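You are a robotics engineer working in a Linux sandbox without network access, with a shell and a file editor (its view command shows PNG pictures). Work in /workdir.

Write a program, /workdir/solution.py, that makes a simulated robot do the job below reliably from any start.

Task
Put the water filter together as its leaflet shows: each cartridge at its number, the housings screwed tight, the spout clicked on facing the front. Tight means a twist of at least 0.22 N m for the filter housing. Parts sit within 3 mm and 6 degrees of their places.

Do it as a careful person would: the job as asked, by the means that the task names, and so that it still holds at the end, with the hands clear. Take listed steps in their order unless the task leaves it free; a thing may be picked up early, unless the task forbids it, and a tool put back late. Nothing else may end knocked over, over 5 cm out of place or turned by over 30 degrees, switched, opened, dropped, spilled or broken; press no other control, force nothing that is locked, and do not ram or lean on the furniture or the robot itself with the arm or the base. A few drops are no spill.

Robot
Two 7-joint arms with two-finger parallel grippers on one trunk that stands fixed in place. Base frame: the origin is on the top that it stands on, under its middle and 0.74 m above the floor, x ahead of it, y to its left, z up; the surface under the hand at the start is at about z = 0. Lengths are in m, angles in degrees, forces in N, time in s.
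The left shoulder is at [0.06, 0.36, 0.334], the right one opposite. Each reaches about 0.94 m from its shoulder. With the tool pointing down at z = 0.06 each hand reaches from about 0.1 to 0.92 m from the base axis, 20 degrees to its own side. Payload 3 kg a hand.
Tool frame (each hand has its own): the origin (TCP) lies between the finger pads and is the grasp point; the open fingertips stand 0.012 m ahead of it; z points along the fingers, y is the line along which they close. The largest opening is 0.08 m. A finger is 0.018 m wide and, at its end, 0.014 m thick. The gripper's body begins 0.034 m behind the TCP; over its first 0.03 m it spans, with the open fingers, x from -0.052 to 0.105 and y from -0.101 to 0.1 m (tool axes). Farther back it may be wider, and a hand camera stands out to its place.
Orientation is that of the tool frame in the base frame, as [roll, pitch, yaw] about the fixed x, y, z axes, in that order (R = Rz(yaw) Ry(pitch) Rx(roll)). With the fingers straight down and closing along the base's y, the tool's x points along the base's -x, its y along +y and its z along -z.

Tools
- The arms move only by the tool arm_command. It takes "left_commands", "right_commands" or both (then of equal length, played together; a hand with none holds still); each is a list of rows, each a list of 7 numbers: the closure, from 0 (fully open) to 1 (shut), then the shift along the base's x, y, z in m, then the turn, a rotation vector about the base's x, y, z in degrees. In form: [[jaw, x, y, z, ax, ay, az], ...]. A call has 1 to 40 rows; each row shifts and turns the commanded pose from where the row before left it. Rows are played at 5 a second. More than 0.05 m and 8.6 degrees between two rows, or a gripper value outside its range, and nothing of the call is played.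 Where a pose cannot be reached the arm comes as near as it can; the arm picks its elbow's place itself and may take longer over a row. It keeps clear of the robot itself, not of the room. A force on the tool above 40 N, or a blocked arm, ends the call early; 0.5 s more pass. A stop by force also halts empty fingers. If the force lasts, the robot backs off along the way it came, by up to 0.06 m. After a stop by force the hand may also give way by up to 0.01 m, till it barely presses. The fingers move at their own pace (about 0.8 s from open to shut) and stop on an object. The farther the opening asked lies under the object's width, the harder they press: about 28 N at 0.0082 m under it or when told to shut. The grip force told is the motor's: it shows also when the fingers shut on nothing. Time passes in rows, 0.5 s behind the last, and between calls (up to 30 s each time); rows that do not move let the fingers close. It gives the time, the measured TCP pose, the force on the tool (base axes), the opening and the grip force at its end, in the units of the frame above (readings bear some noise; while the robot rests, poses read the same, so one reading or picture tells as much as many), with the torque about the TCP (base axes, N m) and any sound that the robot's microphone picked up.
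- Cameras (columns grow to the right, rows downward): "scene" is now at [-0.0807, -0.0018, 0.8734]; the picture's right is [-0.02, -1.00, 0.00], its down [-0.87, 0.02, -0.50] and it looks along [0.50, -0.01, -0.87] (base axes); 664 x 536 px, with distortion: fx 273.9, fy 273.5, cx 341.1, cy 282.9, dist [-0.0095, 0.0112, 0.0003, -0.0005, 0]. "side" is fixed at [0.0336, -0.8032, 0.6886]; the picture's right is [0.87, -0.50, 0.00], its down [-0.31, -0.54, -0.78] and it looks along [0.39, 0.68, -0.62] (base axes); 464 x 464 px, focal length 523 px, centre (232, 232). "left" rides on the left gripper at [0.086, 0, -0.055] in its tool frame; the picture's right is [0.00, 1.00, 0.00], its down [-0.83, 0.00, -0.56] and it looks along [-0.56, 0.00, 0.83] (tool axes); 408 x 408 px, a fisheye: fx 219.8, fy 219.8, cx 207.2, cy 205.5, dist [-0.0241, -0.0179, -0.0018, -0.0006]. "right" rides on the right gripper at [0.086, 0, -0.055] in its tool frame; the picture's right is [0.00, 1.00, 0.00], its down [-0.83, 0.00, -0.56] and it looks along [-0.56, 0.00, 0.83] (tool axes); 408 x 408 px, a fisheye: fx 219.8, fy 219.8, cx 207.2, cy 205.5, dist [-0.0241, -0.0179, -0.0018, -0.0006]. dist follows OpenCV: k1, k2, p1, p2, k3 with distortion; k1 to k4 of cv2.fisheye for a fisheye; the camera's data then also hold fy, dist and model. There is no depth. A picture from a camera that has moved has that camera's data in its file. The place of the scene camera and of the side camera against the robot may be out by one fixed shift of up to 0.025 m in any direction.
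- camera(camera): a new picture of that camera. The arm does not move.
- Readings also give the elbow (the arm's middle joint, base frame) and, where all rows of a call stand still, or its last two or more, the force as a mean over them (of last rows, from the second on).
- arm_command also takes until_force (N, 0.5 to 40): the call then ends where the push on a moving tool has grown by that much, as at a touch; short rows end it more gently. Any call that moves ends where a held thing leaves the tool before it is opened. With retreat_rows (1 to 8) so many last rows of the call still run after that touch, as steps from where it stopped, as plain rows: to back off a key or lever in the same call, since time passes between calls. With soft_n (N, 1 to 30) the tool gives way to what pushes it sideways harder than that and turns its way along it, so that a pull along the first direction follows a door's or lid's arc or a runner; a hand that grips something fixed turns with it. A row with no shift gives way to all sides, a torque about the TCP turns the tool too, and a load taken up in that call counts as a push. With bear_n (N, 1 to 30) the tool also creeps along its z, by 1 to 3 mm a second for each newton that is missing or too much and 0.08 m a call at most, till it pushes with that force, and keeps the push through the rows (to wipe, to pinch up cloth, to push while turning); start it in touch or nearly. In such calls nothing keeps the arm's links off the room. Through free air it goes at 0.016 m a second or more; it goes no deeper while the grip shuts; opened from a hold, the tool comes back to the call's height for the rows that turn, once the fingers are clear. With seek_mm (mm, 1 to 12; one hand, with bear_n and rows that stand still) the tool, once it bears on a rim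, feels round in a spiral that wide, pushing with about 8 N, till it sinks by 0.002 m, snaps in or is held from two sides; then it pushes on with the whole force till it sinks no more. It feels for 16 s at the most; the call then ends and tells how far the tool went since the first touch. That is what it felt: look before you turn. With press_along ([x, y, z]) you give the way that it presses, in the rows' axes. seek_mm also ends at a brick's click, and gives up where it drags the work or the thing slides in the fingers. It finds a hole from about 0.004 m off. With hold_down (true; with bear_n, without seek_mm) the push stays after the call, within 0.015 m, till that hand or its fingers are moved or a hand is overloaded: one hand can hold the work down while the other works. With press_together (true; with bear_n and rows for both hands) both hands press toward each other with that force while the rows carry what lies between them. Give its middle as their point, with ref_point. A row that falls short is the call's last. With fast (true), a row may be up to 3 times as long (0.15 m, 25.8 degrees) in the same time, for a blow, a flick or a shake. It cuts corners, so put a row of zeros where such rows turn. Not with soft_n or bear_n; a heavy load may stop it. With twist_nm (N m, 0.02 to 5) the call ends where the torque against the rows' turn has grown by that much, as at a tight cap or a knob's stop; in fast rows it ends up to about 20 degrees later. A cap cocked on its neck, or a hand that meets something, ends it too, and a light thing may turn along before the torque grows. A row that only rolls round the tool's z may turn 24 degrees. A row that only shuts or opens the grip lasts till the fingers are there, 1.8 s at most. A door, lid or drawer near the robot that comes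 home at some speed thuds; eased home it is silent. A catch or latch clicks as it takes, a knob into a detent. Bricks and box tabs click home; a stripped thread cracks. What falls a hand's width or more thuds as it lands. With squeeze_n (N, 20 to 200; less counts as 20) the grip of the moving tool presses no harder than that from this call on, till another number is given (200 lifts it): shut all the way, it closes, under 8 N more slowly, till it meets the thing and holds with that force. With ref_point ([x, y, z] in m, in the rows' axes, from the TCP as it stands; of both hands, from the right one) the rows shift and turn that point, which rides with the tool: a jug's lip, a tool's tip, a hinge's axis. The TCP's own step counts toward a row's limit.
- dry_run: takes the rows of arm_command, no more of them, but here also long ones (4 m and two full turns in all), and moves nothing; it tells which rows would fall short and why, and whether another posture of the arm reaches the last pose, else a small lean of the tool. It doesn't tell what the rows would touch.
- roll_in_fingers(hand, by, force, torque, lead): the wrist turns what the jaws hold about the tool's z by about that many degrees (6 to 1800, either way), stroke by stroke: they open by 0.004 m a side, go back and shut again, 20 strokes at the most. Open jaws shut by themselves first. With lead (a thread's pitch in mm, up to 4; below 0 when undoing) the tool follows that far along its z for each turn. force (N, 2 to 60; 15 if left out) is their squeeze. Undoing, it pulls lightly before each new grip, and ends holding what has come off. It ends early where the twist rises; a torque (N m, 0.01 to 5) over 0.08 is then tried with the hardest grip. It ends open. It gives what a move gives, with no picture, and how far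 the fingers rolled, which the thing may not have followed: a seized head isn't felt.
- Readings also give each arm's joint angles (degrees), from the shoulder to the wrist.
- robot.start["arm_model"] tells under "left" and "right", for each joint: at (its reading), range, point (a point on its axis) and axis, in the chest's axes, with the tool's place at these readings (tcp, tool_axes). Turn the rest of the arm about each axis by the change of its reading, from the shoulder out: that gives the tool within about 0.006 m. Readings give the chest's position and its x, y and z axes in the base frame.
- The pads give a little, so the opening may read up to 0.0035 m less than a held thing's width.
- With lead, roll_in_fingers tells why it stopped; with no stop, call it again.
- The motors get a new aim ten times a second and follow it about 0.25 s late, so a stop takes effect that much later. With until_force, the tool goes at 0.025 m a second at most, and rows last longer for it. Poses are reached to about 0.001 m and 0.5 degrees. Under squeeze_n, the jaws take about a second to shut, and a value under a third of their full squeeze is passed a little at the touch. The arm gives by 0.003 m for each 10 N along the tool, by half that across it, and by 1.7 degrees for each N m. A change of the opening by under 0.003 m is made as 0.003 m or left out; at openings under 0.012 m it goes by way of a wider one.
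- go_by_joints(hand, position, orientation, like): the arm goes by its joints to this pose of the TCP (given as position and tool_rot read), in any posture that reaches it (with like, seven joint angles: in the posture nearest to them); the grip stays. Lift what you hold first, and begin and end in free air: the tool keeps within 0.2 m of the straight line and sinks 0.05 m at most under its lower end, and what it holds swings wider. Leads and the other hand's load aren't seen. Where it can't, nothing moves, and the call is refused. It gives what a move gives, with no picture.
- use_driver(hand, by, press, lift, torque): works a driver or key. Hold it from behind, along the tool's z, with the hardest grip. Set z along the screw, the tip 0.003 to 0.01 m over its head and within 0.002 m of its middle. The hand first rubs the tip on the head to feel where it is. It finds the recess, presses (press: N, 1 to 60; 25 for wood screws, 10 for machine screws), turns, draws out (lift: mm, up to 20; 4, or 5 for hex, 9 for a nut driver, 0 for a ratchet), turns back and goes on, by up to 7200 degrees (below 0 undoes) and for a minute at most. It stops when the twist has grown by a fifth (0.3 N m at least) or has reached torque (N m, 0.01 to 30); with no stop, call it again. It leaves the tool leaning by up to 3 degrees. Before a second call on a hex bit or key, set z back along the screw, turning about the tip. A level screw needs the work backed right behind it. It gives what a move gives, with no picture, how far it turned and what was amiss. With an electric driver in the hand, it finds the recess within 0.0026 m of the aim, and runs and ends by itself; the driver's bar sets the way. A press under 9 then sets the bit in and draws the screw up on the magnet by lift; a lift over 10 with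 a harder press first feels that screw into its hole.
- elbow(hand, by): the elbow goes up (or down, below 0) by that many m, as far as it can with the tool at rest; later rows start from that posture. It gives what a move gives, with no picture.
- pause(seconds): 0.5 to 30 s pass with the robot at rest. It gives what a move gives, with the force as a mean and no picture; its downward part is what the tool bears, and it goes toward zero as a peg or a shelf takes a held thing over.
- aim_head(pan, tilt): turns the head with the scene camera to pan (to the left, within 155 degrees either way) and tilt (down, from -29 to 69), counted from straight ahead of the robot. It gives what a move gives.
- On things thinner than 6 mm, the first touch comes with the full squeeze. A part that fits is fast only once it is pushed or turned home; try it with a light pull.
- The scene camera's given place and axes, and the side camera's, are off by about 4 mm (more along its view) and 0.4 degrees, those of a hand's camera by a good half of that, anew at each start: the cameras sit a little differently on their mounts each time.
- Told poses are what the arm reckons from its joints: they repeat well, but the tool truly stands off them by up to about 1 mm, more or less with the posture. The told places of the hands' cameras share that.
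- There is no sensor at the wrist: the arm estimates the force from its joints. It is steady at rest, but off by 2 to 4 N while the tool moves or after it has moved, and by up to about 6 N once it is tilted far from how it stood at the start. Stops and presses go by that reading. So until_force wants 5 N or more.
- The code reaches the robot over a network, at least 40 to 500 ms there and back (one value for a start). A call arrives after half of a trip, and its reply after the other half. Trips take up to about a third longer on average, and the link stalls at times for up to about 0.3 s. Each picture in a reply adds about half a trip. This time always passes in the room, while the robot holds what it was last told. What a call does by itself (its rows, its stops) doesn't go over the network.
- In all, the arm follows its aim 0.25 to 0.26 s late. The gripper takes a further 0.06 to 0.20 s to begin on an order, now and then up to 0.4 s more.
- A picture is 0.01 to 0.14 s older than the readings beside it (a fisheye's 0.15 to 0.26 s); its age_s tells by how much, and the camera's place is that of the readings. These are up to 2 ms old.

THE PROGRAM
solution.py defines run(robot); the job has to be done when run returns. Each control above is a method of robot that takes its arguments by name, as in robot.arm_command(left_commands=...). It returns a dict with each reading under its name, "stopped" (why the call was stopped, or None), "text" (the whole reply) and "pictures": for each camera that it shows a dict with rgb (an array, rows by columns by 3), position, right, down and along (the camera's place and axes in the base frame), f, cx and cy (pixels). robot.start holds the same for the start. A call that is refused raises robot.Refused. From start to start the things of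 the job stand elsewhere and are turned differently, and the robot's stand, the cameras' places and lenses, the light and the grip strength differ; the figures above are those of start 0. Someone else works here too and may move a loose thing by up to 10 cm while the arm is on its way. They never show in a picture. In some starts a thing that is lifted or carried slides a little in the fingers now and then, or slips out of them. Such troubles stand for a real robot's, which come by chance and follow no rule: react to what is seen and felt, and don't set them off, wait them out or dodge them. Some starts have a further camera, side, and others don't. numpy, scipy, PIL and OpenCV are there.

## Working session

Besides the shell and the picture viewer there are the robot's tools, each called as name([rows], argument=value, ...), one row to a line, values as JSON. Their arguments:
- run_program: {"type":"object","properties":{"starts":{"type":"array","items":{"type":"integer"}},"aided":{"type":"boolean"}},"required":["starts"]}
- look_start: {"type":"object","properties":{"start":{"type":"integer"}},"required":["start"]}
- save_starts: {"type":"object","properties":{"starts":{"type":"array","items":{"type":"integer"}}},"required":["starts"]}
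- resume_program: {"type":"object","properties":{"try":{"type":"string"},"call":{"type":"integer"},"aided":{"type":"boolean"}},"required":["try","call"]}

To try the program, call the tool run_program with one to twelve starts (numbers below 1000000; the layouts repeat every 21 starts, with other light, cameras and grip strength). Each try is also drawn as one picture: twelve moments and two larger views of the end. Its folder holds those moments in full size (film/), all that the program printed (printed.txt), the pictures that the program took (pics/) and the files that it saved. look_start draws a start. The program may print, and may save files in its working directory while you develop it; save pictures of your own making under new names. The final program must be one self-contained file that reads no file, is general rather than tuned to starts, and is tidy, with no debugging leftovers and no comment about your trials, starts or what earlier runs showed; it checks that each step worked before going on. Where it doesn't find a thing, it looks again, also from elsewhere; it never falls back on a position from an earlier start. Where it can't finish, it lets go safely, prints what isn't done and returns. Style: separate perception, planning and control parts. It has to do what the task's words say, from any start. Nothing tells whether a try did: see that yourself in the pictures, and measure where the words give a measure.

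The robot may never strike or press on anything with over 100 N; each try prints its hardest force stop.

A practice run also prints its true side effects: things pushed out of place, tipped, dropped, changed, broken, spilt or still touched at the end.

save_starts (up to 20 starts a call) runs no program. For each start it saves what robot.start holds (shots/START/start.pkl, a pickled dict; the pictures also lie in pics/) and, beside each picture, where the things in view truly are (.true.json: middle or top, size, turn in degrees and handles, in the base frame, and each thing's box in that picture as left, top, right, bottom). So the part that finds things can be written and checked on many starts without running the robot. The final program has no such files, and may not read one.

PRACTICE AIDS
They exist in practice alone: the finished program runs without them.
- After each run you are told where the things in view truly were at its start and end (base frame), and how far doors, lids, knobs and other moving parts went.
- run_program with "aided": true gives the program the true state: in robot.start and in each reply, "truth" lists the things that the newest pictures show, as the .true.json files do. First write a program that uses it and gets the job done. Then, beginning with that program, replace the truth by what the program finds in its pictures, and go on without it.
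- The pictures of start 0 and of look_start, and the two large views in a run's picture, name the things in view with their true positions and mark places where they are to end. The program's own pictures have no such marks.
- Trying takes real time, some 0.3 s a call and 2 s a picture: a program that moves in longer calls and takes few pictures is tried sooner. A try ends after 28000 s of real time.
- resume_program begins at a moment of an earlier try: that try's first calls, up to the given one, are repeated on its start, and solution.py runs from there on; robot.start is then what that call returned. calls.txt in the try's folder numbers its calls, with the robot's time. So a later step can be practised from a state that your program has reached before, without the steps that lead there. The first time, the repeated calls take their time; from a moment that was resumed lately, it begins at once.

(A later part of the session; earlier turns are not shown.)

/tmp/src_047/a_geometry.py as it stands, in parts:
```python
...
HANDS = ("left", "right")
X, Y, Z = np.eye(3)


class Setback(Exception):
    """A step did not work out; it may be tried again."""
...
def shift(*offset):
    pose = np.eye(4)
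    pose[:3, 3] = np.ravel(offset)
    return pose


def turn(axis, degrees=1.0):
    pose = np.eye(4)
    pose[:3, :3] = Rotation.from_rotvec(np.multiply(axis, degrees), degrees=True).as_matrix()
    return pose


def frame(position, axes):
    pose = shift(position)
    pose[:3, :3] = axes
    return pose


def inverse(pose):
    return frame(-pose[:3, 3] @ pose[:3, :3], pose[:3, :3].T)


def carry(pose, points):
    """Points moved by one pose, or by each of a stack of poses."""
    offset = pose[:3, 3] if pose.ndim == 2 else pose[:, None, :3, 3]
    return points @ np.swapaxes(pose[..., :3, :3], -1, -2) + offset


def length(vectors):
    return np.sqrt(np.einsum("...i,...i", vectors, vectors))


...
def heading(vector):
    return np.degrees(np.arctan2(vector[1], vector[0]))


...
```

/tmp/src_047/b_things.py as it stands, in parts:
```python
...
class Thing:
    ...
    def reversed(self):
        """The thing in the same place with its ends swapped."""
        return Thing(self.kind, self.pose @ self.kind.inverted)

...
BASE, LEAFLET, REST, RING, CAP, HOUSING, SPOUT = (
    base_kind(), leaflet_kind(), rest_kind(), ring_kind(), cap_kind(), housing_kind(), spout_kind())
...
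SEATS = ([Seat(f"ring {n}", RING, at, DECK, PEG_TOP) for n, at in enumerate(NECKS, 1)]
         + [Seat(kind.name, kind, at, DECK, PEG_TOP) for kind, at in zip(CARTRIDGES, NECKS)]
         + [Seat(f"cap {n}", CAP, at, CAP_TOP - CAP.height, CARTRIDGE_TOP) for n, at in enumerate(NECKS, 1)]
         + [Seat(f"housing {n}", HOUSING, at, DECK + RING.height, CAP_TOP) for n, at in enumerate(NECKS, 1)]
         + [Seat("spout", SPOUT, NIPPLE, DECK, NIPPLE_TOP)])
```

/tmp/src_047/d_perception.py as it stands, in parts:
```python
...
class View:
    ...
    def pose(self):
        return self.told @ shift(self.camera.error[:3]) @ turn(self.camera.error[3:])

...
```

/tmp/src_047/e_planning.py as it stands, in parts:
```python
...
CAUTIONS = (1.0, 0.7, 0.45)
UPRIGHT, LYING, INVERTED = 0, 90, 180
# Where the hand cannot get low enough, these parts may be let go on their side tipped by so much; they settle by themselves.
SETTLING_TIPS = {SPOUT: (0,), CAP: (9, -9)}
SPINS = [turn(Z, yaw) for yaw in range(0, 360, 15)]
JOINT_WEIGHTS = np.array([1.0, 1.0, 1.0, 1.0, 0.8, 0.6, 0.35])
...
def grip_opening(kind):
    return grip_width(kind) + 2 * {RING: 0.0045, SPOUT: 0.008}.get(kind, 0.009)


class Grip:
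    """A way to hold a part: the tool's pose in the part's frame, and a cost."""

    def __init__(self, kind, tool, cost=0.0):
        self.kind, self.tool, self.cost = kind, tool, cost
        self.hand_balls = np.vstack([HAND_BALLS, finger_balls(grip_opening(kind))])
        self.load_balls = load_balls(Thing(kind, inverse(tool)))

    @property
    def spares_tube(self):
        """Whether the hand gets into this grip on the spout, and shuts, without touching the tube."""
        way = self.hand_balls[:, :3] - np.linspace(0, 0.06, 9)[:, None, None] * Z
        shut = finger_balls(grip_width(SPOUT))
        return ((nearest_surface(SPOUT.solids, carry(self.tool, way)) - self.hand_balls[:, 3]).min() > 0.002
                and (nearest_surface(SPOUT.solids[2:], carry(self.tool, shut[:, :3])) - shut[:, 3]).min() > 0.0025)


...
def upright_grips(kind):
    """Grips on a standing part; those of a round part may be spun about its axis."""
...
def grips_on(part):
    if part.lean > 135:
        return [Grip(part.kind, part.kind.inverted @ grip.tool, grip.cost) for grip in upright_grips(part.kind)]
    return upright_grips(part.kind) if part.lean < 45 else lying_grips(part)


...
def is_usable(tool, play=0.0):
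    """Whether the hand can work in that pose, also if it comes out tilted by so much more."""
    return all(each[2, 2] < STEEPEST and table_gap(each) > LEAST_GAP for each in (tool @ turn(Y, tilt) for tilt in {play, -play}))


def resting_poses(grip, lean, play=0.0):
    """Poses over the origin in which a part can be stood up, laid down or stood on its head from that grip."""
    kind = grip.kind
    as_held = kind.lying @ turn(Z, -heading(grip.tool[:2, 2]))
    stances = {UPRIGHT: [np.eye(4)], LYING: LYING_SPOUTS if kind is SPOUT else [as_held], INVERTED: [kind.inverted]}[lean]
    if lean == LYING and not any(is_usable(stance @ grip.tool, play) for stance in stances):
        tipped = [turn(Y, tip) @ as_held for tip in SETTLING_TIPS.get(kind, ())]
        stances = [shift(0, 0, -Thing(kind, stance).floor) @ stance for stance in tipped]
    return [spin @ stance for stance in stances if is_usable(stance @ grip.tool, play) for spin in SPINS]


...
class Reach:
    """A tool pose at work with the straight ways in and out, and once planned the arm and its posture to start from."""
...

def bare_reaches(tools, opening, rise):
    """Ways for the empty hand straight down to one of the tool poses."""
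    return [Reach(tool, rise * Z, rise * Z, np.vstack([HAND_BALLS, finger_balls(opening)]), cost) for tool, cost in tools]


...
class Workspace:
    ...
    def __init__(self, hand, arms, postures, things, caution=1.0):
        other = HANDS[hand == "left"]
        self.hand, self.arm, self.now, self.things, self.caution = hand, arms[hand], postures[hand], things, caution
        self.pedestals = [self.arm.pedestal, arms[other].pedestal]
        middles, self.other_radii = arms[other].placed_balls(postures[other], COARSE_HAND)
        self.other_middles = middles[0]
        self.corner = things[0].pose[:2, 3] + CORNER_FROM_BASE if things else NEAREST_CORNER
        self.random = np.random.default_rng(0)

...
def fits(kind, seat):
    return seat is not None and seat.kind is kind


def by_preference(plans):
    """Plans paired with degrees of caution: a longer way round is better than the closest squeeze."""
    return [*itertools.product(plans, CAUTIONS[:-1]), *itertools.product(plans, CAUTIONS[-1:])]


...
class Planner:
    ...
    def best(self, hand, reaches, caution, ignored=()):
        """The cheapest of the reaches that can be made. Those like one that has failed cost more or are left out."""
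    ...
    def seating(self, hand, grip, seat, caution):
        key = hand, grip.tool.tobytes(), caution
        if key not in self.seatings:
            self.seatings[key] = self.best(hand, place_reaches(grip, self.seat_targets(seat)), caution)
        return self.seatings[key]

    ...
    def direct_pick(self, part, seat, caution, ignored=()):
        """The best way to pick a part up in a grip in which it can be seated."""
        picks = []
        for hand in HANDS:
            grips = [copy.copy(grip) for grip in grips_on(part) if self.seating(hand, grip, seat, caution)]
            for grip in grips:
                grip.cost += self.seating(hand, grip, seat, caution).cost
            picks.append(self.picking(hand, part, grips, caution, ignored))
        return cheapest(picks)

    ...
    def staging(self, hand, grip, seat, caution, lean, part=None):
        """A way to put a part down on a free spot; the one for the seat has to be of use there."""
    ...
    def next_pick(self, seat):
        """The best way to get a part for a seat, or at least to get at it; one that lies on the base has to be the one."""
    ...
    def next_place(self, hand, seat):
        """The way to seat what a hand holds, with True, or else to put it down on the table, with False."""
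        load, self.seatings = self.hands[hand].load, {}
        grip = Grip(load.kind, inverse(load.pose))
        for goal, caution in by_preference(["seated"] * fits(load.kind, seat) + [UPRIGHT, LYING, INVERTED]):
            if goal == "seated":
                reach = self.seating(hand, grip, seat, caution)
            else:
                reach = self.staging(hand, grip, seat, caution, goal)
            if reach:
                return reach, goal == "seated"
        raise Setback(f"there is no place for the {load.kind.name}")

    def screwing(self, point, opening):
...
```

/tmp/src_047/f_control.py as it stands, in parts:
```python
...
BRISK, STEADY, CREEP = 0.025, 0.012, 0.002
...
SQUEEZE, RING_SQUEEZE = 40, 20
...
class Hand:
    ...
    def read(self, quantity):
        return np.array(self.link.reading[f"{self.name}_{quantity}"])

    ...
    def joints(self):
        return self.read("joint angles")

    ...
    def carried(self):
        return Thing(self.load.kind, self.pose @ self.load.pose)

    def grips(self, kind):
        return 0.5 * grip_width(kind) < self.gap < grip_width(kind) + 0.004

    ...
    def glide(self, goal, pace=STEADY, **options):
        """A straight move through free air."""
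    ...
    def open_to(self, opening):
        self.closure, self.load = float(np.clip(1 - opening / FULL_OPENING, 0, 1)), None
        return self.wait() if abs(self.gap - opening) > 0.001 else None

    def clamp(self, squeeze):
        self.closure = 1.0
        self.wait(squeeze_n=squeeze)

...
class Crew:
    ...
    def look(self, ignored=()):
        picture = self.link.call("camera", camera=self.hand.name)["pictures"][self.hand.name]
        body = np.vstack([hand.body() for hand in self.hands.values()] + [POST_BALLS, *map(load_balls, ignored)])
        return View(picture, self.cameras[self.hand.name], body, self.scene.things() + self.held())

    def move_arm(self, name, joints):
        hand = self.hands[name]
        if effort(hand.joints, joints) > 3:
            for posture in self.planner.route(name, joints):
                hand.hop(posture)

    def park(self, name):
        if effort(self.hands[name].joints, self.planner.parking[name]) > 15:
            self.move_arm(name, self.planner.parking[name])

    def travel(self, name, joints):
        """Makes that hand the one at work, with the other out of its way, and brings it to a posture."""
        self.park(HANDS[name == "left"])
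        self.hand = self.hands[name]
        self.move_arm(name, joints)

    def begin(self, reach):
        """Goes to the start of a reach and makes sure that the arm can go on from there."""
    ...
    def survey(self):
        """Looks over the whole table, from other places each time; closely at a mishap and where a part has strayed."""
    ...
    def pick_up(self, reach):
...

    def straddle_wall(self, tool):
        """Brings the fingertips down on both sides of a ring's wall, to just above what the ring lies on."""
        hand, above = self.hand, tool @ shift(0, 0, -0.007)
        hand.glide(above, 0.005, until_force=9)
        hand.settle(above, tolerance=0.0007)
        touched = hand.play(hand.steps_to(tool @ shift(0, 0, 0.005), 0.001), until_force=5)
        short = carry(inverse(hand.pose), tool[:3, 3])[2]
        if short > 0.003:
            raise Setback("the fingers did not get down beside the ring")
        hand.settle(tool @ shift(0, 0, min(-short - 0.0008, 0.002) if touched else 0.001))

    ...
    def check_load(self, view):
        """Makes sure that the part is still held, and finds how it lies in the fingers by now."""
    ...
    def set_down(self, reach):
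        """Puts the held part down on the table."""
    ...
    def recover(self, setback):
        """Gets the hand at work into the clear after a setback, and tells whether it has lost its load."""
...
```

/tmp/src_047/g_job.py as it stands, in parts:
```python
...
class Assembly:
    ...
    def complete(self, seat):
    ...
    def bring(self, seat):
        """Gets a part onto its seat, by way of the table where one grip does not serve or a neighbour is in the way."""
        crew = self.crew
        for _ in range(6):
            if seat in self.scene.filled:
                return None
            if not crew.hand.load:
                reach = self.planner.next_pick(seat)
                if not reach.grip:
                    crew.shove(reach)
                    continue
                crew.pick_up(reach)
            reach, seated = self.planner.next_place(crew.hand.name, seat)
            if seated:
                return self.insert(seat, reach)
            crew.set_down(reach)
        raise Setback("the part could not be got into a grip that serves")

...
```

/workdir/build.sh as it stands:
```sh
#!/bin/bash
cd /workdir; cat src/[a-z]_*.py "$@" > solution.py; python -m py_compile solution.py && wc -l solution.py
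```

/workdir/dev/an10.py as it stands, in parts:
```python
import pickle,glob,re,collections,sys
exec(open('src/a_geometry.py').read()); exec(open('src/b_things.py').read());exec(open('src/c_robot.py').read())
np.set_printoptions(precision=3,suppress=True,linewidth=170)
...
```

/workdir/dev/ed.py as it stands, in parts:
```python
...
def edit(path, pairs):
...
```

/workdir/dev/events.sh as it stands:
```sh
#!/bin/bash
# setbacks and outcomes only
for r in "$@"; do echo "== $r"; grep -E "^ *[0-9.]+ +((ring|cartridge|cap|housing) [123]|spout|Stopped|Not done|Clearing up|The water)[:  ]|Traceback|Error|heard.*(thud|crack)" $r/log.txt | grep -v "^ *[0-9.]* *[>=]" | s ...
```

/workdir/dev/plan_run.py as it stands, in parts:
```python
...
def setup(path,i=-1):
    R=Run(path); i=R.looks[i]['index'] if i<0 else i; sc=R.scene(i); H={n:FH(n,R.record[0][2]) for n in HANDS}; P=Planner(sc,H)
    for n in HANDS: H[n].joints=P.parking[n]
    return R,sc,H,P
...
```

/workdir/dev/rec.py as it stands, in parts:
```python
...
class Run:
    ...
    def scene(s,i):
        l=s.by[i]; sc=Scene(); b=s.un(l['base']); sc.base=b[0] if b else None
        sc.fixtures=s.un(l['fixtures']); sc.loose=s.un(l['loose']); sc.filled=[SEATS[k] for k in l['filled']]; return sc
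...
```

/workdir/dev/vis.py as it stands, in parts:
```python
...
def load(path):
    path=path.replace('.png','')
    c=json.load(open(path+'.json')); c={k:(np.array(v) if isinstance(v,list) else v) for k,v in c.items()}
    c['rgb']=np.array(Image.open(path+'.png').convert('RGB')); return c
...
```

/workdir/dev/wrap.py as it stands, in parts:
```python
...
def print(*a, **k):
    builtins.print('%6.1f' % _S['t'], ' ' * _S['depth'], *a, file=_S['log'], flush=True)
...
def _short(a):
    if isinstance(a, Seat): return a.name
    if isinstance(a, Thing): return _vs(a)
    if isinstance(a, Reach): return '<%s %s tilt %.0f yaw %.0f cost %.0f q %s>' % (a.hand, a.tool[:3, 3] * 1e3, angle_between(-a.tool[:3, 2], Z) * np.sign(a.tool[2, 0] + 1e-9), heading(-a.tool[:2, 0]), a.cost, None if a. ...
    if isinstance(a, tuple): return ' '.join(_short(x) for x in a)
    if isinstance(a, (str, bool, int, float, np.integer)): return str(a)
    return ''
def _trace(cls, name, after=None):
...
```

```bash
cd /workdir; cat > /tmp/e.py <<'E'
exec(open('dev/ed.py').read())
edit('src/a_geometry.py', [('''X, Y, Z = np.eye(3)
''', '''OTHER = {"left": "right", "right": "left"}
X, Y, Z = np.eye(3)
''')])
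edit('src/e_planning.py', [
('''# Where the hand cannot get low enough, these parts may be let go on their side tipped by so much; they settle by themselves.
SETTLING_TIPS = {SPOUT: (0,), CAP: (9, -9)}
''', '''MEETING_POINT = (0.45, 0.0, 0.4)
'''),
('''    @property
    def spares_tube(self):''', '''    @property
    def needs_handover(self):
        """A cap that is held by its open end is too low to be turned over on the table; the other hand has to take it."""
        return self.kind is CAP and self.tool[2, 2] > 0.5

    @property
    def spares_tube(self):'''),
('''    if lean == LYING and not any(is_usable(stance @ grip.tool, play) for stance in stances):
        tipped = [turn(Y, tip) @ as_held for tip in SETTLING_TIPS.get(kind, ())]
        stances = [shift(0, 0, -Thing(kind, stance).floor) @ stance for stance in tipped]
''', '''    if lean == LYING and kind is SPOUT and not any(is_usable(stance @ grip.tool, play) for stance in stances):
        stances = [shift(0, 0, -Thing(kind, as_held).floor) @ as_held]
'''),
('''def bare_reaches(tools, opening, rise):''', '''def meeting_reaches(grip, targets):
    """Ways along the fingers to a part that is in mid-air at one of the target poses."""
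    tools = [(target, target @ grip.tool) for target in targets]
    return [Reach(tool, -0.12 * tool[:3, 2], -0.12 * tool[:3, 2], grip.hand_balls, target=target) for target, tool in tools]


def bare_reaches(tools, opening, rise):'''),
('''        other = HANDS[hand == "left"]
''', '''        other = OTHER[hand]
'''),
('''        for hand in HANDS:
            grips = [copy.copy(grip) for grip in grips_on(part) if self.seating(hand, grip, seat, caution)]
            for grip in grips:
                grip.cost += self.seating(hand, grip, seat, caution).cost
''', '''        for hand in HANDS:
            grips = [copy.copy(grip) for grip in grips_on(part) if self.seating(hand, grip, seat, caution)]
            for grip in grips:
                grip.cost += self.seating(hand, grip, seat, caution).cost
'''),
('''        key = hand, grip.tool.tobytes(), caution
''', '''        if grip.needs_handover:
            hand, grip = OTHER[hand], upright_grips(CAP)[0]
        key = hand, grip.tool.tobytes(), caution
'''),
('''        load, self.seatings = self.hands[hand].load, {}
        grip = Grip(load.kind, inverse(load.pose))
        for goal, caution in by_preference(["seated"] * fits(load.kind, seat) + [UPRIGHT, LYING, INVERTED]):
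''', '''        grip, self.seatings = self.hands[hand].grip, {}
        for goal, caution in by_preference(["seated"] * fits(grip.kind, seat) + [UPRIGHT, LYING, INVERTED]):
'''),
('''        raise Setback(f"there is no place for the {load.kind.name}")
''', '''        raise Setback(f"there is no place for the {grip.kind.name}")

    def meeting(self, hand):
        """Reaches for the hand that holds a cap and for the other one, which takes it from the far end and crosswise."""
        grip, facing = self.hands[hand].grip, shift(MEETING_POINT) @ turn(X, 90 if hand == "left" else -90)
        giving = self.best(hand, meeting_reaches(grip, [facing @ spin for spin in SPINS]), CAUTIONS[1])
        targets = [giving.target @ turn(Z, heading(grip.tool[:2, 1]) + half) for half in (0, 180) if giving]
        taking = self.best(OTHER[hand], meeting_reaches(upright_grips(CAP)[0], targets), CAUTIONS[1])
        if not taking:
            raise Setback("the hands cannot meet")
        return giving, taking
'''),
])
edit('src/f_control.py', [
('''    def grips(self, kind):''', '''    @property
    def grip(self):
        return Grip(self.load.kind, inverse(self.load.pose))

    def grips(self, kind):'''),
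('''self.park(HANDS[name == "left"])''', '''self.park(OTHER[name])'''),
('''    def straddle_wall(self, tool):''', '''    def hand_over(self):
        """Passes the held cap to the other hand."""
        giver, taker = self.hand, self.hands[OTHER[self.hand.name]]
        giving, taking = self.planner.meeting(giver.name)
        self.begin(giving)
        giver.glide(giving.tool)
        self.check_load(self.look())
        taker.open_to(grip_opening(CAP))
        self.move_arm(taker.name, taking.joints)
        tool = frame(carry(giver.carried.pose @ inverse(taking.target), taking.tool[:3, 3]), taking.tool[:3, :3])
        try:
            taker.glide(tool, 0.005, until_force=9)
            taker.clamp(SQUEEZE)
            if not taker.grips(CAP):
                raise Setback("the fingers missed the cap")
            self.hand, taker.load = taker, Thing(CAP, inverse(taker.pose) @ giver.carried.pose)
        finally:
            spare = self.hands[OTHER[self.hand.name]]
            spare.open_to(grip_opening(CAP))
            spare.glide(spare.pose @ shift(0, 0, -0.12))
        self.check_load(self.look())

    def straddle_wall(self, tool):'''),
])
edit('src/g_job.py', [
('''                crew.pick_up(reach)
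''', '''                crew.pick_up(reach)
            if crew.hand.grip.needs_handover and seat.kind is CAP:
                crew.hand_over()
'''),
])
E
python3 /tmp/e.py; cat dev/offline.py | head -30; sed -n 1,30p dev/plan_run.py
```

```text
import pickle,sys,time,glob,os
sys.path.insert(0,'/workdir'); sys.path.insert(0,'/workdir/dev')
from util_truth import truth
for f in sorted(glob.glob('/workdir/src/[a-z]_*.py')): exec(compile(open(f).read(),f,'exec'))
exec(open('/workdir/dev/truthlib.py').read())
np.set_printoptions(precision=3,suppress=True,linewidth=170)
def all_balls(start,reading,hand):
    out=[]
    for h in HANDS:
        arm=Arm(h,start); m,r=arm.placed_balls(reading[h+'_joint angles'],np.zeros((0,4)))
        out.append(np.c_[m[0],r])
        T=frame(reading[h+'_position'],Rotation.from_euler('xyz',reading[h+'_tool_rot'],degrees=True).as_matrix())
        b=np.vstack([HAND_BALLS,finger_balls(reading[h+'_finger_gap'])]); out.append(np.c_[carry(T,b[:,:3]),b[:,3]])
        out.append(STAND_BALLS+(*arm.shoulder[:2],0,0))
    return np.vstack(out+[POST_BALLS])
def load_run(path):
    D=pickle.load(open(path+'/shots.pkl','rb')); things=true_things(D['truth']); cams={}
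    for s in D['shots']:
        cam=cams.setdefault(s['hand'],Camera(s['picture']))
        s['view']=View(s['picture'],cam,all_balls(D['start'],s['reading'],s['hand']),[t for t in things if t.kind in (BASE,LEAFLET)] if s['tag']!='survey' else [])
    return D['shots'],things,cams
def draw(view,things,others=(),scale=3,box=None,raw=None):
    im=(np.clip(view.rgb*100,0,255)).astype(np.uint8) if raw is None else raw.copy(); im[~view.open]//=2
    im=cv2.resize(im,None,fx=scale,fy=scale,interpolation=cv2.INTER_CUBIC)
    for t in things:
        p=visible_edges(t,view,[o for o in others if o is not t and o.kind is not t.kind or length(o.middle-t.middle)>0.02])[0]
        if len(p):
            for q in (view.project(p)+0.5)*scale-0.5: cv2.circle(im,(int(round(q[0]*4)),int(round(q[1]*4))),4,(255,255,0),-1,cv2.LINE_AA,2)
    if box is not None:
        c=(view.project(box[0])*scale).astype(int); h=box[1]*scale; im=np.pad(im,((h,h),(h,h),(0,0))); c=np.clip(c,0,408*scale); im=im[c[1]:c[1]+2*h,c[0]:c[0]+2*h]
# the planner on a scene that a run has recorded:  plan_run.py run [look index | -1] [seat count]
exec(open('/workdir/dev/rec.py').read())
class FH:
    def __init__(s,n,start): s.arm=Arm(n,start); s.load=None; s.gap=0.05; s.name=n
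def sh(a): return '<%s %s tilt %.0f yaw %.0f c%.0f>' % (a.hand[0], (a.tool[:3, 3] * 1e3).round(), angle_between(-a.tool[:3, 2], Z) * np.sign(a.tool[2, 0] + 1e-9), heading(-a.tool[:2, 0]), a.cost)
def setup(path,i=-1):
    R=Run(path); i=R.looks[i]['index'] if i<0 else i; sc=R.scene(i); H={n:FH(n,R.record[0][2]) for n in HANDS}; P=Planner(sc,H)
    for n in HANDS: H[n].joints=P.parking[n]
    return R,sc,H,P
def play(sc,H,P,count=13):
    for seat in [s for s in SEATS if s not in sc.filled][:count]:
        t0=time.time(); line=[]
        try:
            for k in range(5):
                r=P.next_pick(seat); h=H[r.hand]
                for n in HANDS:
                    if n!=r.hand: H[n].joints=P.parking[n]
                n1=len(P.route(r.hand,r.joints)); h.joints=r.joints; sc.loose.remove(r.part); h.load=Thing(r.part.kind,inverse(r.grip.tool))
                p,seated=P.next_place(r.hand,seat); n2=len(P.route(r.hand,p.joints)); h.joints=p.joints; h.load=None
                line.append('%s%s %s%d -> %s%d'%(r.part.kind.name,' LYING' if r.part.lean>45 else '',sh(r),n1,sh(p),n2))
                if seated: break
                sc.loose.append(Thing(r.part.kind,p.target)); line[-1]+=" STAGED" if p.target[2,2]>0.5 else " RELAID"
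        except Setback as e: line.append('FAIL %s'%e); [setattr(h,'load',None) for h in H.values()]
        sc.filled.append(seat)
        print('  ',seat.name,'%.1fs'%(time.time()-t0),'\n        '.join(line),flush=True)
if __name__=='__main__' and len(sys.argv)>1:
    R,sc,H,P=setup(sys.argv[1],int(sys.argv[2]) if len(sys.argv)>2 else -1); play(sc,H,P,int(sys.argv[3]) if len(sys.argv)>3 else 13)
```

```bash
cd /workdir; cat > dev/x4.py <<'E'

# ---- experiment: turns each cap onto its head first
_trace(Crew, 'hand_over'); _trace(Planner, 'meeting', lambda s, a, r: _short(r))
def _carry_out(s):
    c = s.crew
    for hand in c.hands.values(): hand.glide(shift(0, 0, max(0.38 - hand.pose[2, 3], 0)) @ hand.pose, BRISK)
    for seat in SEATS[3:6]: s.complete(seat)
    for seat in SEATS[6:9]:
        try:
            s.scene.fallen.discard(CAP)
            c.pick_up(s.planner.next_pick(seat)); c.hand.load = c.hand.load.reversed(); c.hand_over()
            s.planner.seatings = {}
            r = s.planner.staging(c.hand.name, c.hand.grip, None, 1.0, UPRIGHT); c.set_down(r)
            mine = s.scene.loose[-1].middle
        except Setback as e:
            print('PREP', e); c.recover(e); continue
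        s.scene.fallen.add(CAP); c.mishap = mine; c.survey()
        keep = [p for p in s.scene.loose if p.kind is CAP and length(p.middle - mine) > 0.02]
        nxt = s.planner.next_pick
        def only(seat):
            hidden = [p for p in s.scene.loose if p.kind is CAP and length(p.middle - mine) > 0.05]
            for p in hidden: s.scene.loose.remove(p); s.scene.fixtures.append(p)
            try: return nxt(seat)
            finally:
                for p in hidden: s.scene.fixtures.remove(p); s.scene.loose.append(p)
        s.planner.next_pick = only
        try: s.complete(seat)
        finally: s.planner.next_pick = nxt
E
./build.sh dev/wrap.py dev/x4.py; cat > dev/q46.py <<'E'
import sys; A=sys.argv[1:]; sys.argv=sys.argv[:1]
exec(open('/workdir/dev/plan_run.py').read())
R,sc,H,P=setup('runs/046_start41',60)  if False else setup('runs/046_start41')
for hand in HANDS:
    for g in upright_grips(CAP):
        gr=Grip(CAP,CAP.inverted@turn(Z,33)@g.tool); H[hand].grip=gr; t0=time.time()
        try: a,b=P.meeting(hand); print(hand,gr.needs_handover,a.tool[:3,2].round(2),a.joints.round(),'%.0f'%a.cost,b.joints.round(),'%.0f'%b.cost,'%.1fs'%(time.time()-t0))
        except Setback as e: print(hand,e)
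E
OPENBLAS_NUM_THREADS=1 timeout 300 python3 dev/q46.py
```

```text
2508 solution.py
left True [ 0. -1.  0.] [ 10. -17.  -4. 149.  93.  85. -25.] 129 [   9.  -17.   -5.  149.   92.   86. -115.] 134 0.1s
left True [-0.23 -0.97 -0.12] [ 15.  -7. -10. 134.  79.  92. -64.] 109 [  3. -17.  -0. 149.  92.  88.  20.] 130 0.1s
left True [-0.08 -0.97 -0.25] [ 18. -19.  -9. 141.  78.  77.  78.] 124 [  9. -17.  -5. 149.  91.  86. -25.] 127 0.1s
left True [-0.35 -0.88 -0.31] [ 17.  -5.  -9. 123.  67.  93. -69.] 94 [  5. -17.  -2. 149.  92.  87.   5.] 129 0.1s
left True [-0.15 -0.88 -0.45] [ 17. -19.  -5. 133.  65.  77.  89.] 111 [  9. -17.  -5. 149.  91.  86. -25.] 127 0.1s
left True [-0.34 -0.79 -0.52] [ 20.  -8.  -8. 118.  56.  88. -73.] 83 [  7. -17.  -3. 149.  92.  87. -10.] 127 0.1s
left True [-0.19 -0.79 -0.59] [ 16. -17.  -2. 125.  55.  78.  97.] 103 [  9. -17.  -5. 149.  91.  86. -25.] 127 0.1s
left True [-0.23 -0.67 -0.71] [ 23. -13.  -5. 117.  45.  80. -74.] 71 [  9. -17.  -5. 149.  91.  86. -25.] 127 0.1s
left True [-0.23 -0.67 -0.71] [ 15. -13.   2. 117.  46.  81. 105.] 97 [  9. -17.  -5. 149.  91.  86. -25.] 127 0.1s
right True [0. 1. 0.] [ 11. -17.  -5. 149.  93.  84. -31.] 129 [   8.  -17.   -4.  150.   92.   86. -121.] 135 0.1s
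right True [-0.22  0.97 -0.14] [  5.  -9.  -0. 135.  79.  91. -69.] 108 [  4. -17.  -1. 149.  92.  87.  14.] 129 0.1s
right True [-0.05  0.97 -0.25] [  8. -21.   0. 143.  80.  78.  72.] 123 [ 10. -17.  -6. 149.  91.  86. -31.] 127 0.1s
right True [-0.31  0.88 -0.35] [  6.  -7.   2. 124.  67.  91. -74.] 92 [  6. -17.  -2. 149.  92.  87.  -1.] 128 0.1s
right True [-0.1   0.88 -0.46] [  7. -21.   4. 135.  68.  76.  84.] 111 [ 10. -17.  -6. 149.  91.  86. -31.] 127 0.1s
right True [-0.28  0.79 -0.55] [ 21. -11.  -8. 121.  55.  84. -77.] 83 [  8. -17.  -4. 149.  92.  86. -16.] 127 0.1s
right True [-0.13  0.79 -0.6 ] [  7. -20.   7. 128.  58.  76.  92.] 103 [ 10. -17.  -6. 149.  91.  86. -31.] 127 0.1s
right True [-0.15  0.67 -0.73] [ 18. -18.   1. 121.  45.  76. -78.] 70 [ 10. -17.  -6. 149.  91.  86. -31.] 127 0.1s
right True [-0.15  0.67 -0.73] [  7. -18.  10. 121.  48.  78. 100.] 97 [ 10. -17.  -6. 149.  91.  86. -31.] 127 0.1s
```

run_program(starts=[0,5], aided=true)

```text
start 0: the program ran to its end; ended at 752 s after 423 calls; force stops 0; side effects: none; picture: runs/048_start0/film.png
truly, at the start (base frame, m): sealing ring middle [0.368, 0.168, 0.021], turned -93.0 degrees; sediment cartridge middle [0.362, 0.303, 0.048], turned -61.0 degrees; end cap middle [0.375, -0.506, 0.007], turned 13.0 degrees; sealing ring middle [0.44, 0.164, 0.021], turned -93.0 degrees; carbon cartridge middle [0.291, 0.143, 0.048], turned -48.0 degrees; end cap middle [0.478, -0.432, 0.007], turned 24.0 degrees; sealing ring middle [0.512, 0.159, 0.021], turned -93.0 degrees; block cartridge middle [0.492, 0.348, 0.048], turned 77.0 degrees; end cap middle [0.236, -0.396, 0.007], turned -145.0 degrees; filter housing middle [0.242, -0.228, 0.052], turned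 -92.0 degrees; filter housing middle [0.409, -0.342, 0.026], turned -133.0 degrees; filter housing middle [0.53, -0.291, 0.052], turned -93.0 degrees; filter spout middle [0.506, -0.053, 0.031], turned -126.0 degrees; filter leaflet middle [0.695, -0.046, 0.133], turned -92.0 degrees; seal rest middle [0.44, 0.164, 0.009], turned -93.0 degrees; water filter base middle [0.37, -0.093, 0.03], turned -90.0 degrees
truly, at the end (base frame, m): sealing ring middle [0.368, 0.168, 0.021], turned -93.0 degrees; sediment cartridge middle [0.37, 0.012, 0.086], turned -105.0 degrees; end cap middle [0.371, -0.078, 0.132], turned -23.0 degrees; sealing ring middle [0.44, 0.164, 0.021], turned -93.0 degrees; carbon cartridge middle [0.37, -0.078, 0.086], turned -66.0 degrees; end cap middle [0.37, 0.012, 0.132], turned 31.0 degrees; sealing ring middle [0.512, 0.159, 0.021], turned -93.0 degrees; block cartridge middle [0.369, -0.168, 0.086], turned -2.0 degrees; end cap middle [0.37, -0.169, 0.132], turned -147.0 degrees; filter housing middle [0.242, -0.228, 0.052], turned -92.0 degrees; filter housing middle [0.409, -0.342, 0.026], turned -133.0 degrees; filter housing middle [0.53, -0.291, 0.052], turned -93.0 degrees; filter spout middle [0.506, -0.053, 0.031], turned -126.0 degrees; seal rest middle [0.44, 0.164, 0.009], turned -93.0 degrees

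start 5: the program ran to its end; ended at 725 s after 401 calls; force stops 0; side effects: none; picture: runs/048_start5/film.png
truly, at the start (base frame, m): sealing ring middle [0.327, 0.199, 0.021], turned -91.0 degrees; sediment cartridge middle [0.413, 0.285, 0.048], turned -106.0 degrees; end cap middle [0.241, -0.348, 0.007], turned 11.0 degrees; sealing ring middle [0.399, 0.198, 0.021], turned -91.0 degrees; carbon cartridge middle [0.236, 0.307, 0.048], turned 165.0 degrees; end cap middle [0.187, -0.227, 0.007], turned 93.0 degrees; sealing ring middle [0.471, 0.197, 0.021], turned -91.0 degrees; block cartridge middle [0.332, 0.479, 0.048], turned 36.0 degrees; end cap middle [0.218, -0.506, 0.007], turned 27.0 degrees; filter housing middle [0.299, -0.277, 0.052], turned -105.0 degrees; filter housing middle [0.387, -0.263, 0.052], turned -87.0 degrees; filter housing middle [0.518, -0.205, 0.026], turned 15.0 degrees; filter spout middle [0.485, -0.11, 0.031], turned -143.0 degrees; filter leaflet middle [0.641, 0.067, 0.133], turned -91.0 degrees; seal rest middle [0.399, 0.198, 0.009], turned -91.0 degrees
truly, at the end (base frame, m): sealing ring middle [0.327, 0.199, 0.021], turned -91.0 degrees; sediment cartridge middle [0.321, 0.062, 0.086], turned -143.0 degrees; end cap middle [0.321, -0.028, 0.132], turned 1.0 degrees; sealing ring middle [0.399, 0.198, 0.021], turned -91.0 degrees; carbon cartridge middle [0.321, -0.028, 0.086], turned 165.0 degrees; end cap middle [0.321, -0.118, 0.132], turned 121.0 degrees; sealing ring middle [0.471, 0.197, 0.021], turned -91.0 degrees; block cartridge middle [0.32, -0.118, 0.086], turned -100.0 degrees; end cap middle [0.32, 0.062, 0.132], turned -58.0 degrees; filter housing middle [0.299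, -0.277, 0.052], turned -105.0 degrees; filter housing middle [0.387, -0.263, 0.052], turned -87.0 degrees; filter housing middle [0.518, -0.205, 0.026], turned 15.0 degrees; filter spout middle [0.485, -0.11, 0.031], turned -143.0 degrees; seal rest middle [0.399, 0.198, 0.009], turned -91.0 degrees
```

```bash
cd /workdir; for r in runs/048_start0 runs/048_start5; do dev/events.sh $r; grep -E "PREP|hand_over|check_load.*cap|!!" $r/log.txt | sed -E 's/ +/ /g' | cut -c1-170 | head -44; done | head -70; awk '/> hand_over/{n++} n==2' runs/048_start0/log.txt | head -20 | sed -E 's/ +/ /g' | cut -c1-200
```

```text
== runs/048_start0
 317.6 cap 1: the cap has moved
 494.8 cap 2: the cap has moved
 675.8 cap 3: the cap has moved
 751.5 Not done: ring 1, ring 2, ring 3, cartridge 1, cartridge 2, cartridge 3, cap 1, cap 2, cap 3, housing 1, housing 2, housing 3, spout
 222.9 = check_load in tool [-1. -0.4 8.5] [-1. 0.1] cap at [ 478.6 -432.5 156. ] lean 0.8 | err [ 0.6 -0.5 -1. ] true tilt 0 (0.1s)
 222.9 > hand_over 
 230.4 = check_load in tool [-0.9 -0. 9.6] [0.4 0. ] cap at [449.4 8.3 399.6] lean 90.2 | err [ 0.4 2.3 -0.4] true tilt 90 (0.1s)
 247.4 = check_load in tool [-1.2 0.5 8.8] [-2.2 0.1] cap at [450.9 5.6 400.6] lean 88.7 | err [ 1.9 -0.4 0.6] true tilt 90 (0.1s)
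 256.1 = check_load in tool [-1.6 0.1 9.6] [-2.5 0.2] cap at [179.3 -80.4 176.4] lean 0.4 | err [-2.7 -1.4 -1.6] true tilt 178 (0.1s)
 328.9 = check_load in tool [-1. -0.2 8.1] [ 1.4 -0. ] cap at [182.4 -80.6 156.2] lean 178.6 | err [ 0.4 -1.6 -0.8] true tilt 180 (0.1s)
 328.9 > hand_over 
 336.6 = check_load in tool [-1.3 -0.1 8.7] [ 1.2 -0. ] cap at [449.6 -7.5 398. ] lean 90.3 | err [ 1.6 -1.5 -2. ] true tilt 91 (0.1s)
 353.1 = check_load in tool [-2.6 -0.4 11.6] [-0.5 -0.4] cap at [452.3 -2.4 399.2] lean 90.1 | err [2.3 3.6 1.2] true tilt 91 (0.1s)
 361.8 = check_load in tool [-0.5 -0.5 11.1] [-0.3 -0.4] cap at [368.6 10.7 177.4] lean 0.2 | err [ 0.6 0.7 -2.6] true tilt 1 (0.1s)
 363.4 = check_load in tool [-0.7 -0.4 10.3] [ 0. -0.5] cap at [370.1 10.4 160.9] lean 0.5 | err [ 0.1 0.4 -2.1] true tilt 1 (0.1s)
 400.8 = check_load in tool [-1.1 -0.4 8.9] [-1.2 0.1] cap at [ 375.7 -506.8 156.1] lean 1.1 | err [ 0.7 0.2 -0.9] true tilt 0 (0.1s)
 400.8 > hand_over 
 408.9 = check_load in tool [-1.3 0. 9.3] [0.7 0. ] cap at [450.6 7.4 399.6] lean 90.3 | err [ 0.6 2.4 -0.4] true tilt 89 (0.1s)
 424.3 = check_load in tool [-0.4 0.3 9.1] [-1.9 0.4] cap at [453.2 4.9 400.6] lean 89.0 | err [ 1.2 -0.1 0.6] true tilt 89 (0.1s)
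 432.9 = check_load in tool [-0.6 -0. 9.3] [-2. 0.5] cap at [179.4 -80.1 177. ] lean 0.3 | err [ 0.4 -1.1 -1. ] true tilt 178 (0.1s)
 508.0 = check_load in tool [-2.2 -0.2 8.3] [ 1.8 -0. ] cap at [181. -77.3 156.8] lean 178.6 | err [ 2. 0.7 -1.2] true tilt 180 (0.1s)
 508.0 > hand_over 
 515.5 = check_load in tool [-1.5 0.8 7.3] [3.2 0.1] cap at [448.7 -6.8 399.5] lean 89.5 | err [ 0.7 0.2 -1.5] true tilt 91 (0.1s)
 531.5 = check_load in tool [-3.4 -0.3 10.4] [-0.5 1.3] cap at [449.5 -3.8 402.7] lean 88.9 | err [1.5 2.2 1.7] true tilt 91 (0.1s)
 540.2 = check_load in tool [-1.6 -0.4 9.1] [0.2 1.3] cap at [369.7 -79.3 177.8] lean 0.5 | err [ 0.7 0.7 -2.2] true tilt 3 (0.1s)
 542.0 = check_load in tool [-0.9 -0.4 9.5] [0.9 1.3] cap at [369.8 -78.9 159.6] lean 0.9 | err [-0.2 0.1 -1.4] true tilt 3 (0.1s)
 585.1 = check_load in tool [-4.3 -0.5 12.8] [35.7 0.1] cap at [ 347.7 -427.3 155.7] lean 0.8 | err [-0.3 -0.3 -1.3] true tilt 0 (0.1s)
 585.1 > hand_over 
 591.3 = check_load in tool [-4.8 -0.6 12.6] [-36. -0.1] cap at [449.8 7.5 399.6] lean 89.8 | err [ 0.8 2.5 -0.4] true tilt 89 (0.1s)
 606.5 = check_load in tool [-0.6 0.1 9.5] [-2.6 -0. ] cap at [450.4 5.1 399.7] lean 90.8 | err [ 0.4 0.1 -1.3] true tilt 89 (0.1s)
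 615.8 = check_load in tool [-0.9 0.1 9.4] [-2.7 -0. ] cap at [179.3 -79.4 177.2] lean 0.1 | err [-0.7 1.6 -0.8] true tilt 177 (0.1s)
 695.3 = check_load in tool [-1.7 0. 8.4] [1.8 0. ] cap at [181.8 -81.4 156. ] lean 178.1 | err [ 1.8 0.6 -1. ] true tilt 180 (0.1s)
 695.3 > hand_over 
 702.8 = check_load in tool [-2.2 0.4 8.4] [2.1 0.1] cap at [450.1 -6.5 399. ] lean 89.5 | err [ 1.1 -0.5 -2. ] true tilt 91 (0.1s)
 719.5 = check_load in tool [-2.7 -0.2 11.1] [-0.9 0.7] cap at [452.3 -3.2 399. ] lean 88.7 | err [2.3 2.8 1. ] true tilt 91 (0.1s)
 728.0 = check_load in tool [-1.9 -0.3 10.4] [-0.1 0.8] cap at [ 369.4 -168.6 177.9] lean 1.0 | err [ 0.4 1.4 -2.1] true tilt 3 (0.1s)
 729.7 = check_load in tool [-1.3 -0.4 10.3] [0.3 0.8] cap at [ 369.6 -168.9 159.6] lean 0.2 | err [ 0.6 1.1 -2.4] true tilt 2 (0.1s)
== runs/048_start5
 724.5 Not done: ring 1, ring 2, ring 3, cartridge 1, cartridge 2, cartridge 3, cap 1, cap 2, cap 3, housing 1, housing 2, housing 3, spout
 213.4 = check_load in tool [-4.4 0.2 12.7] [26.9 -0. ] cap at [ 272.8 -560.8 153.8] lean 0.1 | err [-0.2 0.2 -2.2] true tilt 0 (0.1s)
 213.4 > hand_over 
 220.9 = check_load in tool [-5.9 0.6 13.2] [-26.9 0.1] cap at [450.3 8.9 400.8] lean 90.1 | err [0.3 3.9 0.8] true tilt 90 (0.1s)
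 237.5 = check_load in tool [-2.5 -0.8 12.5] [-2.9 0.6] cap at [452.7 4.6 399.9] lean 90.9 | err [ 2.7 -0.4 -0.1] true tilt 90 (0.1s)
 245.0 = check_load in tool [-0.9 -0.7 12.7] [-4.2 0.5] cap at [161.8 -19.5 176.8] lean 1.3 | err [-1.2 0.5 -0.2] true tilt 177 (0.1s)
 318.6 = check_load in tool [-2.1 0.1 7.9] [1.9 0.2] cap at [160.9 -19.1 156.8] lean 178.5 | err [-1.1 -0.1 -1.2] true tilt 180 (0.1s)
 318.6 > hand_over 
 325.4 = check_load in tool [-3. 1.4 10.3] [1.5 0.2] cap at [451.2 9.4 400.4] lean 90.0 | err [3.2 2.4 1.4] true tilt 90 (0.1s)
 340.4 = check_load in tool [-1.8 -1.2 11.3] [-1.8 -0.2] cap at [451.1 5.3 398.2] lean 91.7 | err [ 1.1 -0.7 -0.8] true tilt 90 (0.1s)
 349.4 = check_load in tool [-3. 0.4 12.8] [-1.5 -0.3] cap at [322.2 60.4 176. ] lean 0.5 | err [ 0.2 -2.6 -2. ] true tilt 2 (0.1s)
 351.0 = check_load in tool [-3.7 0.6 13.1] [-0.8 -0.3] cap at [319.2 62.3 159.4] lean 0.7 | err [ 0.2 -2.7 -2.6] true tilt 2 (0.1s)
 388.2 = check_load in tool [-4.8 0.3 12.8] [36.2 0.3] cap at [ 300.1 -448.4 154.3] lean 1.2 | err [-0.9 0.6 -2.7] true tilt 0 (0.1s)
 388.2 > hand_over 
 395.2 = check_load in tool [-5.8 0.7 13.3] [-36.3 -0.2] cap at [450.3 8.8 400.1] lean 90.0 | err [-0.7 2.8 0.1] true tilt 89 (0.1s)
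 411.8 = check_load in tool [-3.6 -0.7 12.4] [-2.3 -0.1] cap at [453.5 4.8 399.1] lean 91.1 | err [ 2.5 -1.2 -0.9] true tilt 89 (0.1s)
 418.2 = check_load in tool [-3.3 -0.5 12.7] [-2.6 -0.1] cap at [160.4 -19.2 176.7] lean 0.4 | err [ 1.4 -2.2 -0.3] true tilt 177 (0.1s)
 489.6 = check_load in tool [-1.1 0.4 8.9] [2. 0.1] cap at [157.2 -19.1 156.4] lean 178.1 | err [-0.8 -0.1 -0.6] true tilt 180 (0.1s)
 489.6 > hand_over 
 497.9 = check_load in tool [-1.1 0.6 10.1] [2.3 0.1] cap at [450.3 6.6 399.8] lean 90.0 | err [2.3 1.6 0.8] true tilt 91 (0.1s)
 514.2 = check_load in tool [-0.9 0.3 11.7] [-0.5 -0.2] cap at [450.7 2.8 401.1] lean 89.1 | err [ 0.7 -2.2 2.1] true tilt 91 (0.1s)
 523.0 = check_load in tool [-1.1 0.2 12.7] [ 0.1 -0.1] cap at [319.8 -27.8 175.8] lean 0.7 | err [-0.2 -1.8 -3.2] true tilt 2 (0.1s)
 524.6 = check_load in tool [-0.8 0.2 12.7] [ 1.2 -0.1] cap at [319.4 -27.8 160. ] lean 1.3 | err [-0.6 -2.8 -3. ] true tilt 2 (0.1s)
 560.2 = check_load in tool [-0.2 0.2 10.9] [-15.5 -0.1] cap at [ 197. -188.8 156.1] lean 0.7 | err [-1. -1.8 -0.9] true tilt 0 (0.1s)
 560.2 > hand_over 
 567.6 = check_load in tool [ 0.5 -0.8 9.3] [16.1 0. ] cap at [451.1 -6.5 401.7] lean 89.6 | err [ 1.1 0.5 -0.3] true tilt 89 (0.1s)
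 582.9 = check_load in tool [-1.2 1.2 9.1] [-3. 0.2] cap at [451.3 -5.5 403.6] lean 89.2 | err [1.3 0.5 1.6] true tilt 89 (0.1s)
 591.0 = check_load in tool [-1.7 0.9 8. ] [-2.5 0.2] cap at [160.2 -20.1 177.8] lean 0.2 | err [-0.8 -1.1 -0.2] true tilt 177 (0.1s)
 666.7 = check_load in tool [-1.8 -0.4 8.3] [ 2.4 -0.3] cap at [160.3 -16.4 156.2] lean 177.8 | err [-1.7 1.6 -0.8] true tilt 180 (0.1s)
 666.7 > hand_over 
 674.7 = check_load in tool [-3. -0.2 7.8] [ 3.1 -0.3] cap at [450.4 -7.3 400.8] lean 90.4 | err [ 2.4 -0.3 1.8] true tilt 89 (0.1s)
 328.9 > hand_over 
 328.9 = meeting <left [449. 1.1 400.7] tilt 89 yaw 2 cost 136 q [ 9. -18. -3. 150. 94. 83. 2.]> <right [450. -14.5 400. ] tilt -90 yaw 0 cost 130 q [ 7. -17. -3. 149. 92. 87. -89.]> (0.1s)
 331.4 . #188 go_ l -> [307.9 38.2 212.8] [-152.9 -24.3 167. ] F [ 1.4 0. -1. ] Mz 0.0 gap 39.3 27.9 
 333.4 . #189 go_ l -> [446.8 121.2 403.7] [ -91.4 -44.3 -177.9] F [-2.1 2. -1.8] Mz 0.15 gap 39.3 27.9 
 336.6 . #191 arm l 11 x [ 2.2 -120.1 -3. 0. -0.1 -0.1] -> [448.5 1.2 399.1] [ -91.6 -44.3 -177.9] F [-1.8 3.5 -1.8] Mz -0.09 gap 39.3 27.7 
 336.6 . #192 cam l
 336.6 = check_load in tool [-1.3 -0.1 8.7] [ 1.2 -0. ] cap at [449.6 -7.5 398. ] lean 90.3 | err [ 1.6 -1.5 -2. ] true tilt 91 (0.1s)
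 338.9 . #193 go_ r -> [ 432.9 -229.1 347.3] [ 128.2 4.9 -150.9] F [-1.8 -1.7 -1.2] Mz -0.08 gap 57.8 0.1 
 340.9 . #194 go_ r -> [ 450.1 -135. 399.7] [ 90. 45.9 -179.8] F [-2. -1.2 -2. ] Mz -0.11 gap 57.8 0.1 
 346.6 . #195 arm r 25 x [ -0.4 120.2 -1.4 -0. 0.1 -0.2] {'until_force': 9} -> [450.3 -14.7 397.5] [ 90. 45.8 179.8] F [-1.1 -2.3 -2.6] Mz 0.05 gap 57.8 0.1 
 348.4 . #196 arm r 1 x [0. 0. 0. 0. 0. 0.] {'squeeze_n': 40} -> [449.2 -14.2 399.1] [ 89.7 46. 179.8] F [-5.1 -2.2 1.5] Mz -0.07 gap 39.3 27.1 
 350.3 . #197 arm l 1 x [0. 0. 0. 0. 0. 0.] -> [450.6 2.4 397.1] [ -91.8 -44.3 -177.5] F [-2.8 2.5 -1.1] Mz 0.0 gap 57.1 0.0 
 353.1 . #198 arm l 11 x [ -2.6 119.9 2.7 0. 0. 0. ] -> [446. 120.8 401.9] [ -91.1 -43.8 -178.4] F [-1.4 2.3 -1.5] Mz -0.01 gap 57.1 0.0 
 353.1 . #199 cam r
 353.1 = check_load in tool [-2.6 -0.4 11.6] [-0.5 -0.4] cap at [452.3 -2.4 399.2] lean 90.1 | err [2.3 3.6 1.2] true tilt 91 (0.1s)
 353.1 = next_place <right [368.4 9.4 143.5] tilt -1 yaw 98 cost 121 q [ 35. 2. 15. 141. -1. 37. -47.]> True (0.1s)
 353.1 > insert cap 1 <right [368.4 9.4 143.5] tilt -1 yaw 98 cost 121 q [ 35. 2. 15. 141. -1. 37. -47.]>
 355.6 . #200 go_ l -> [435.5 219.7 351.6] [-134.5 -28.2 -179. ] F [-0.5 0.1 -1.4] Mz 0.23 gap 57.1 0.1 
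 357.6 . #201 go_ l -> [459.7 420.3 360.1] [-179.8 -22.2 -180. ] F [ 0.3 -0.9 -0.5] Mz 0.01 gap 57.1 0.1 
 359.7 . #202 go_ r -> [363.8 -17.1 236.7] [ 144.4 21.1 -117.9] F [-1.4 -0.1 0.7] Mz 0.0 gap 39.3 27.6 
```

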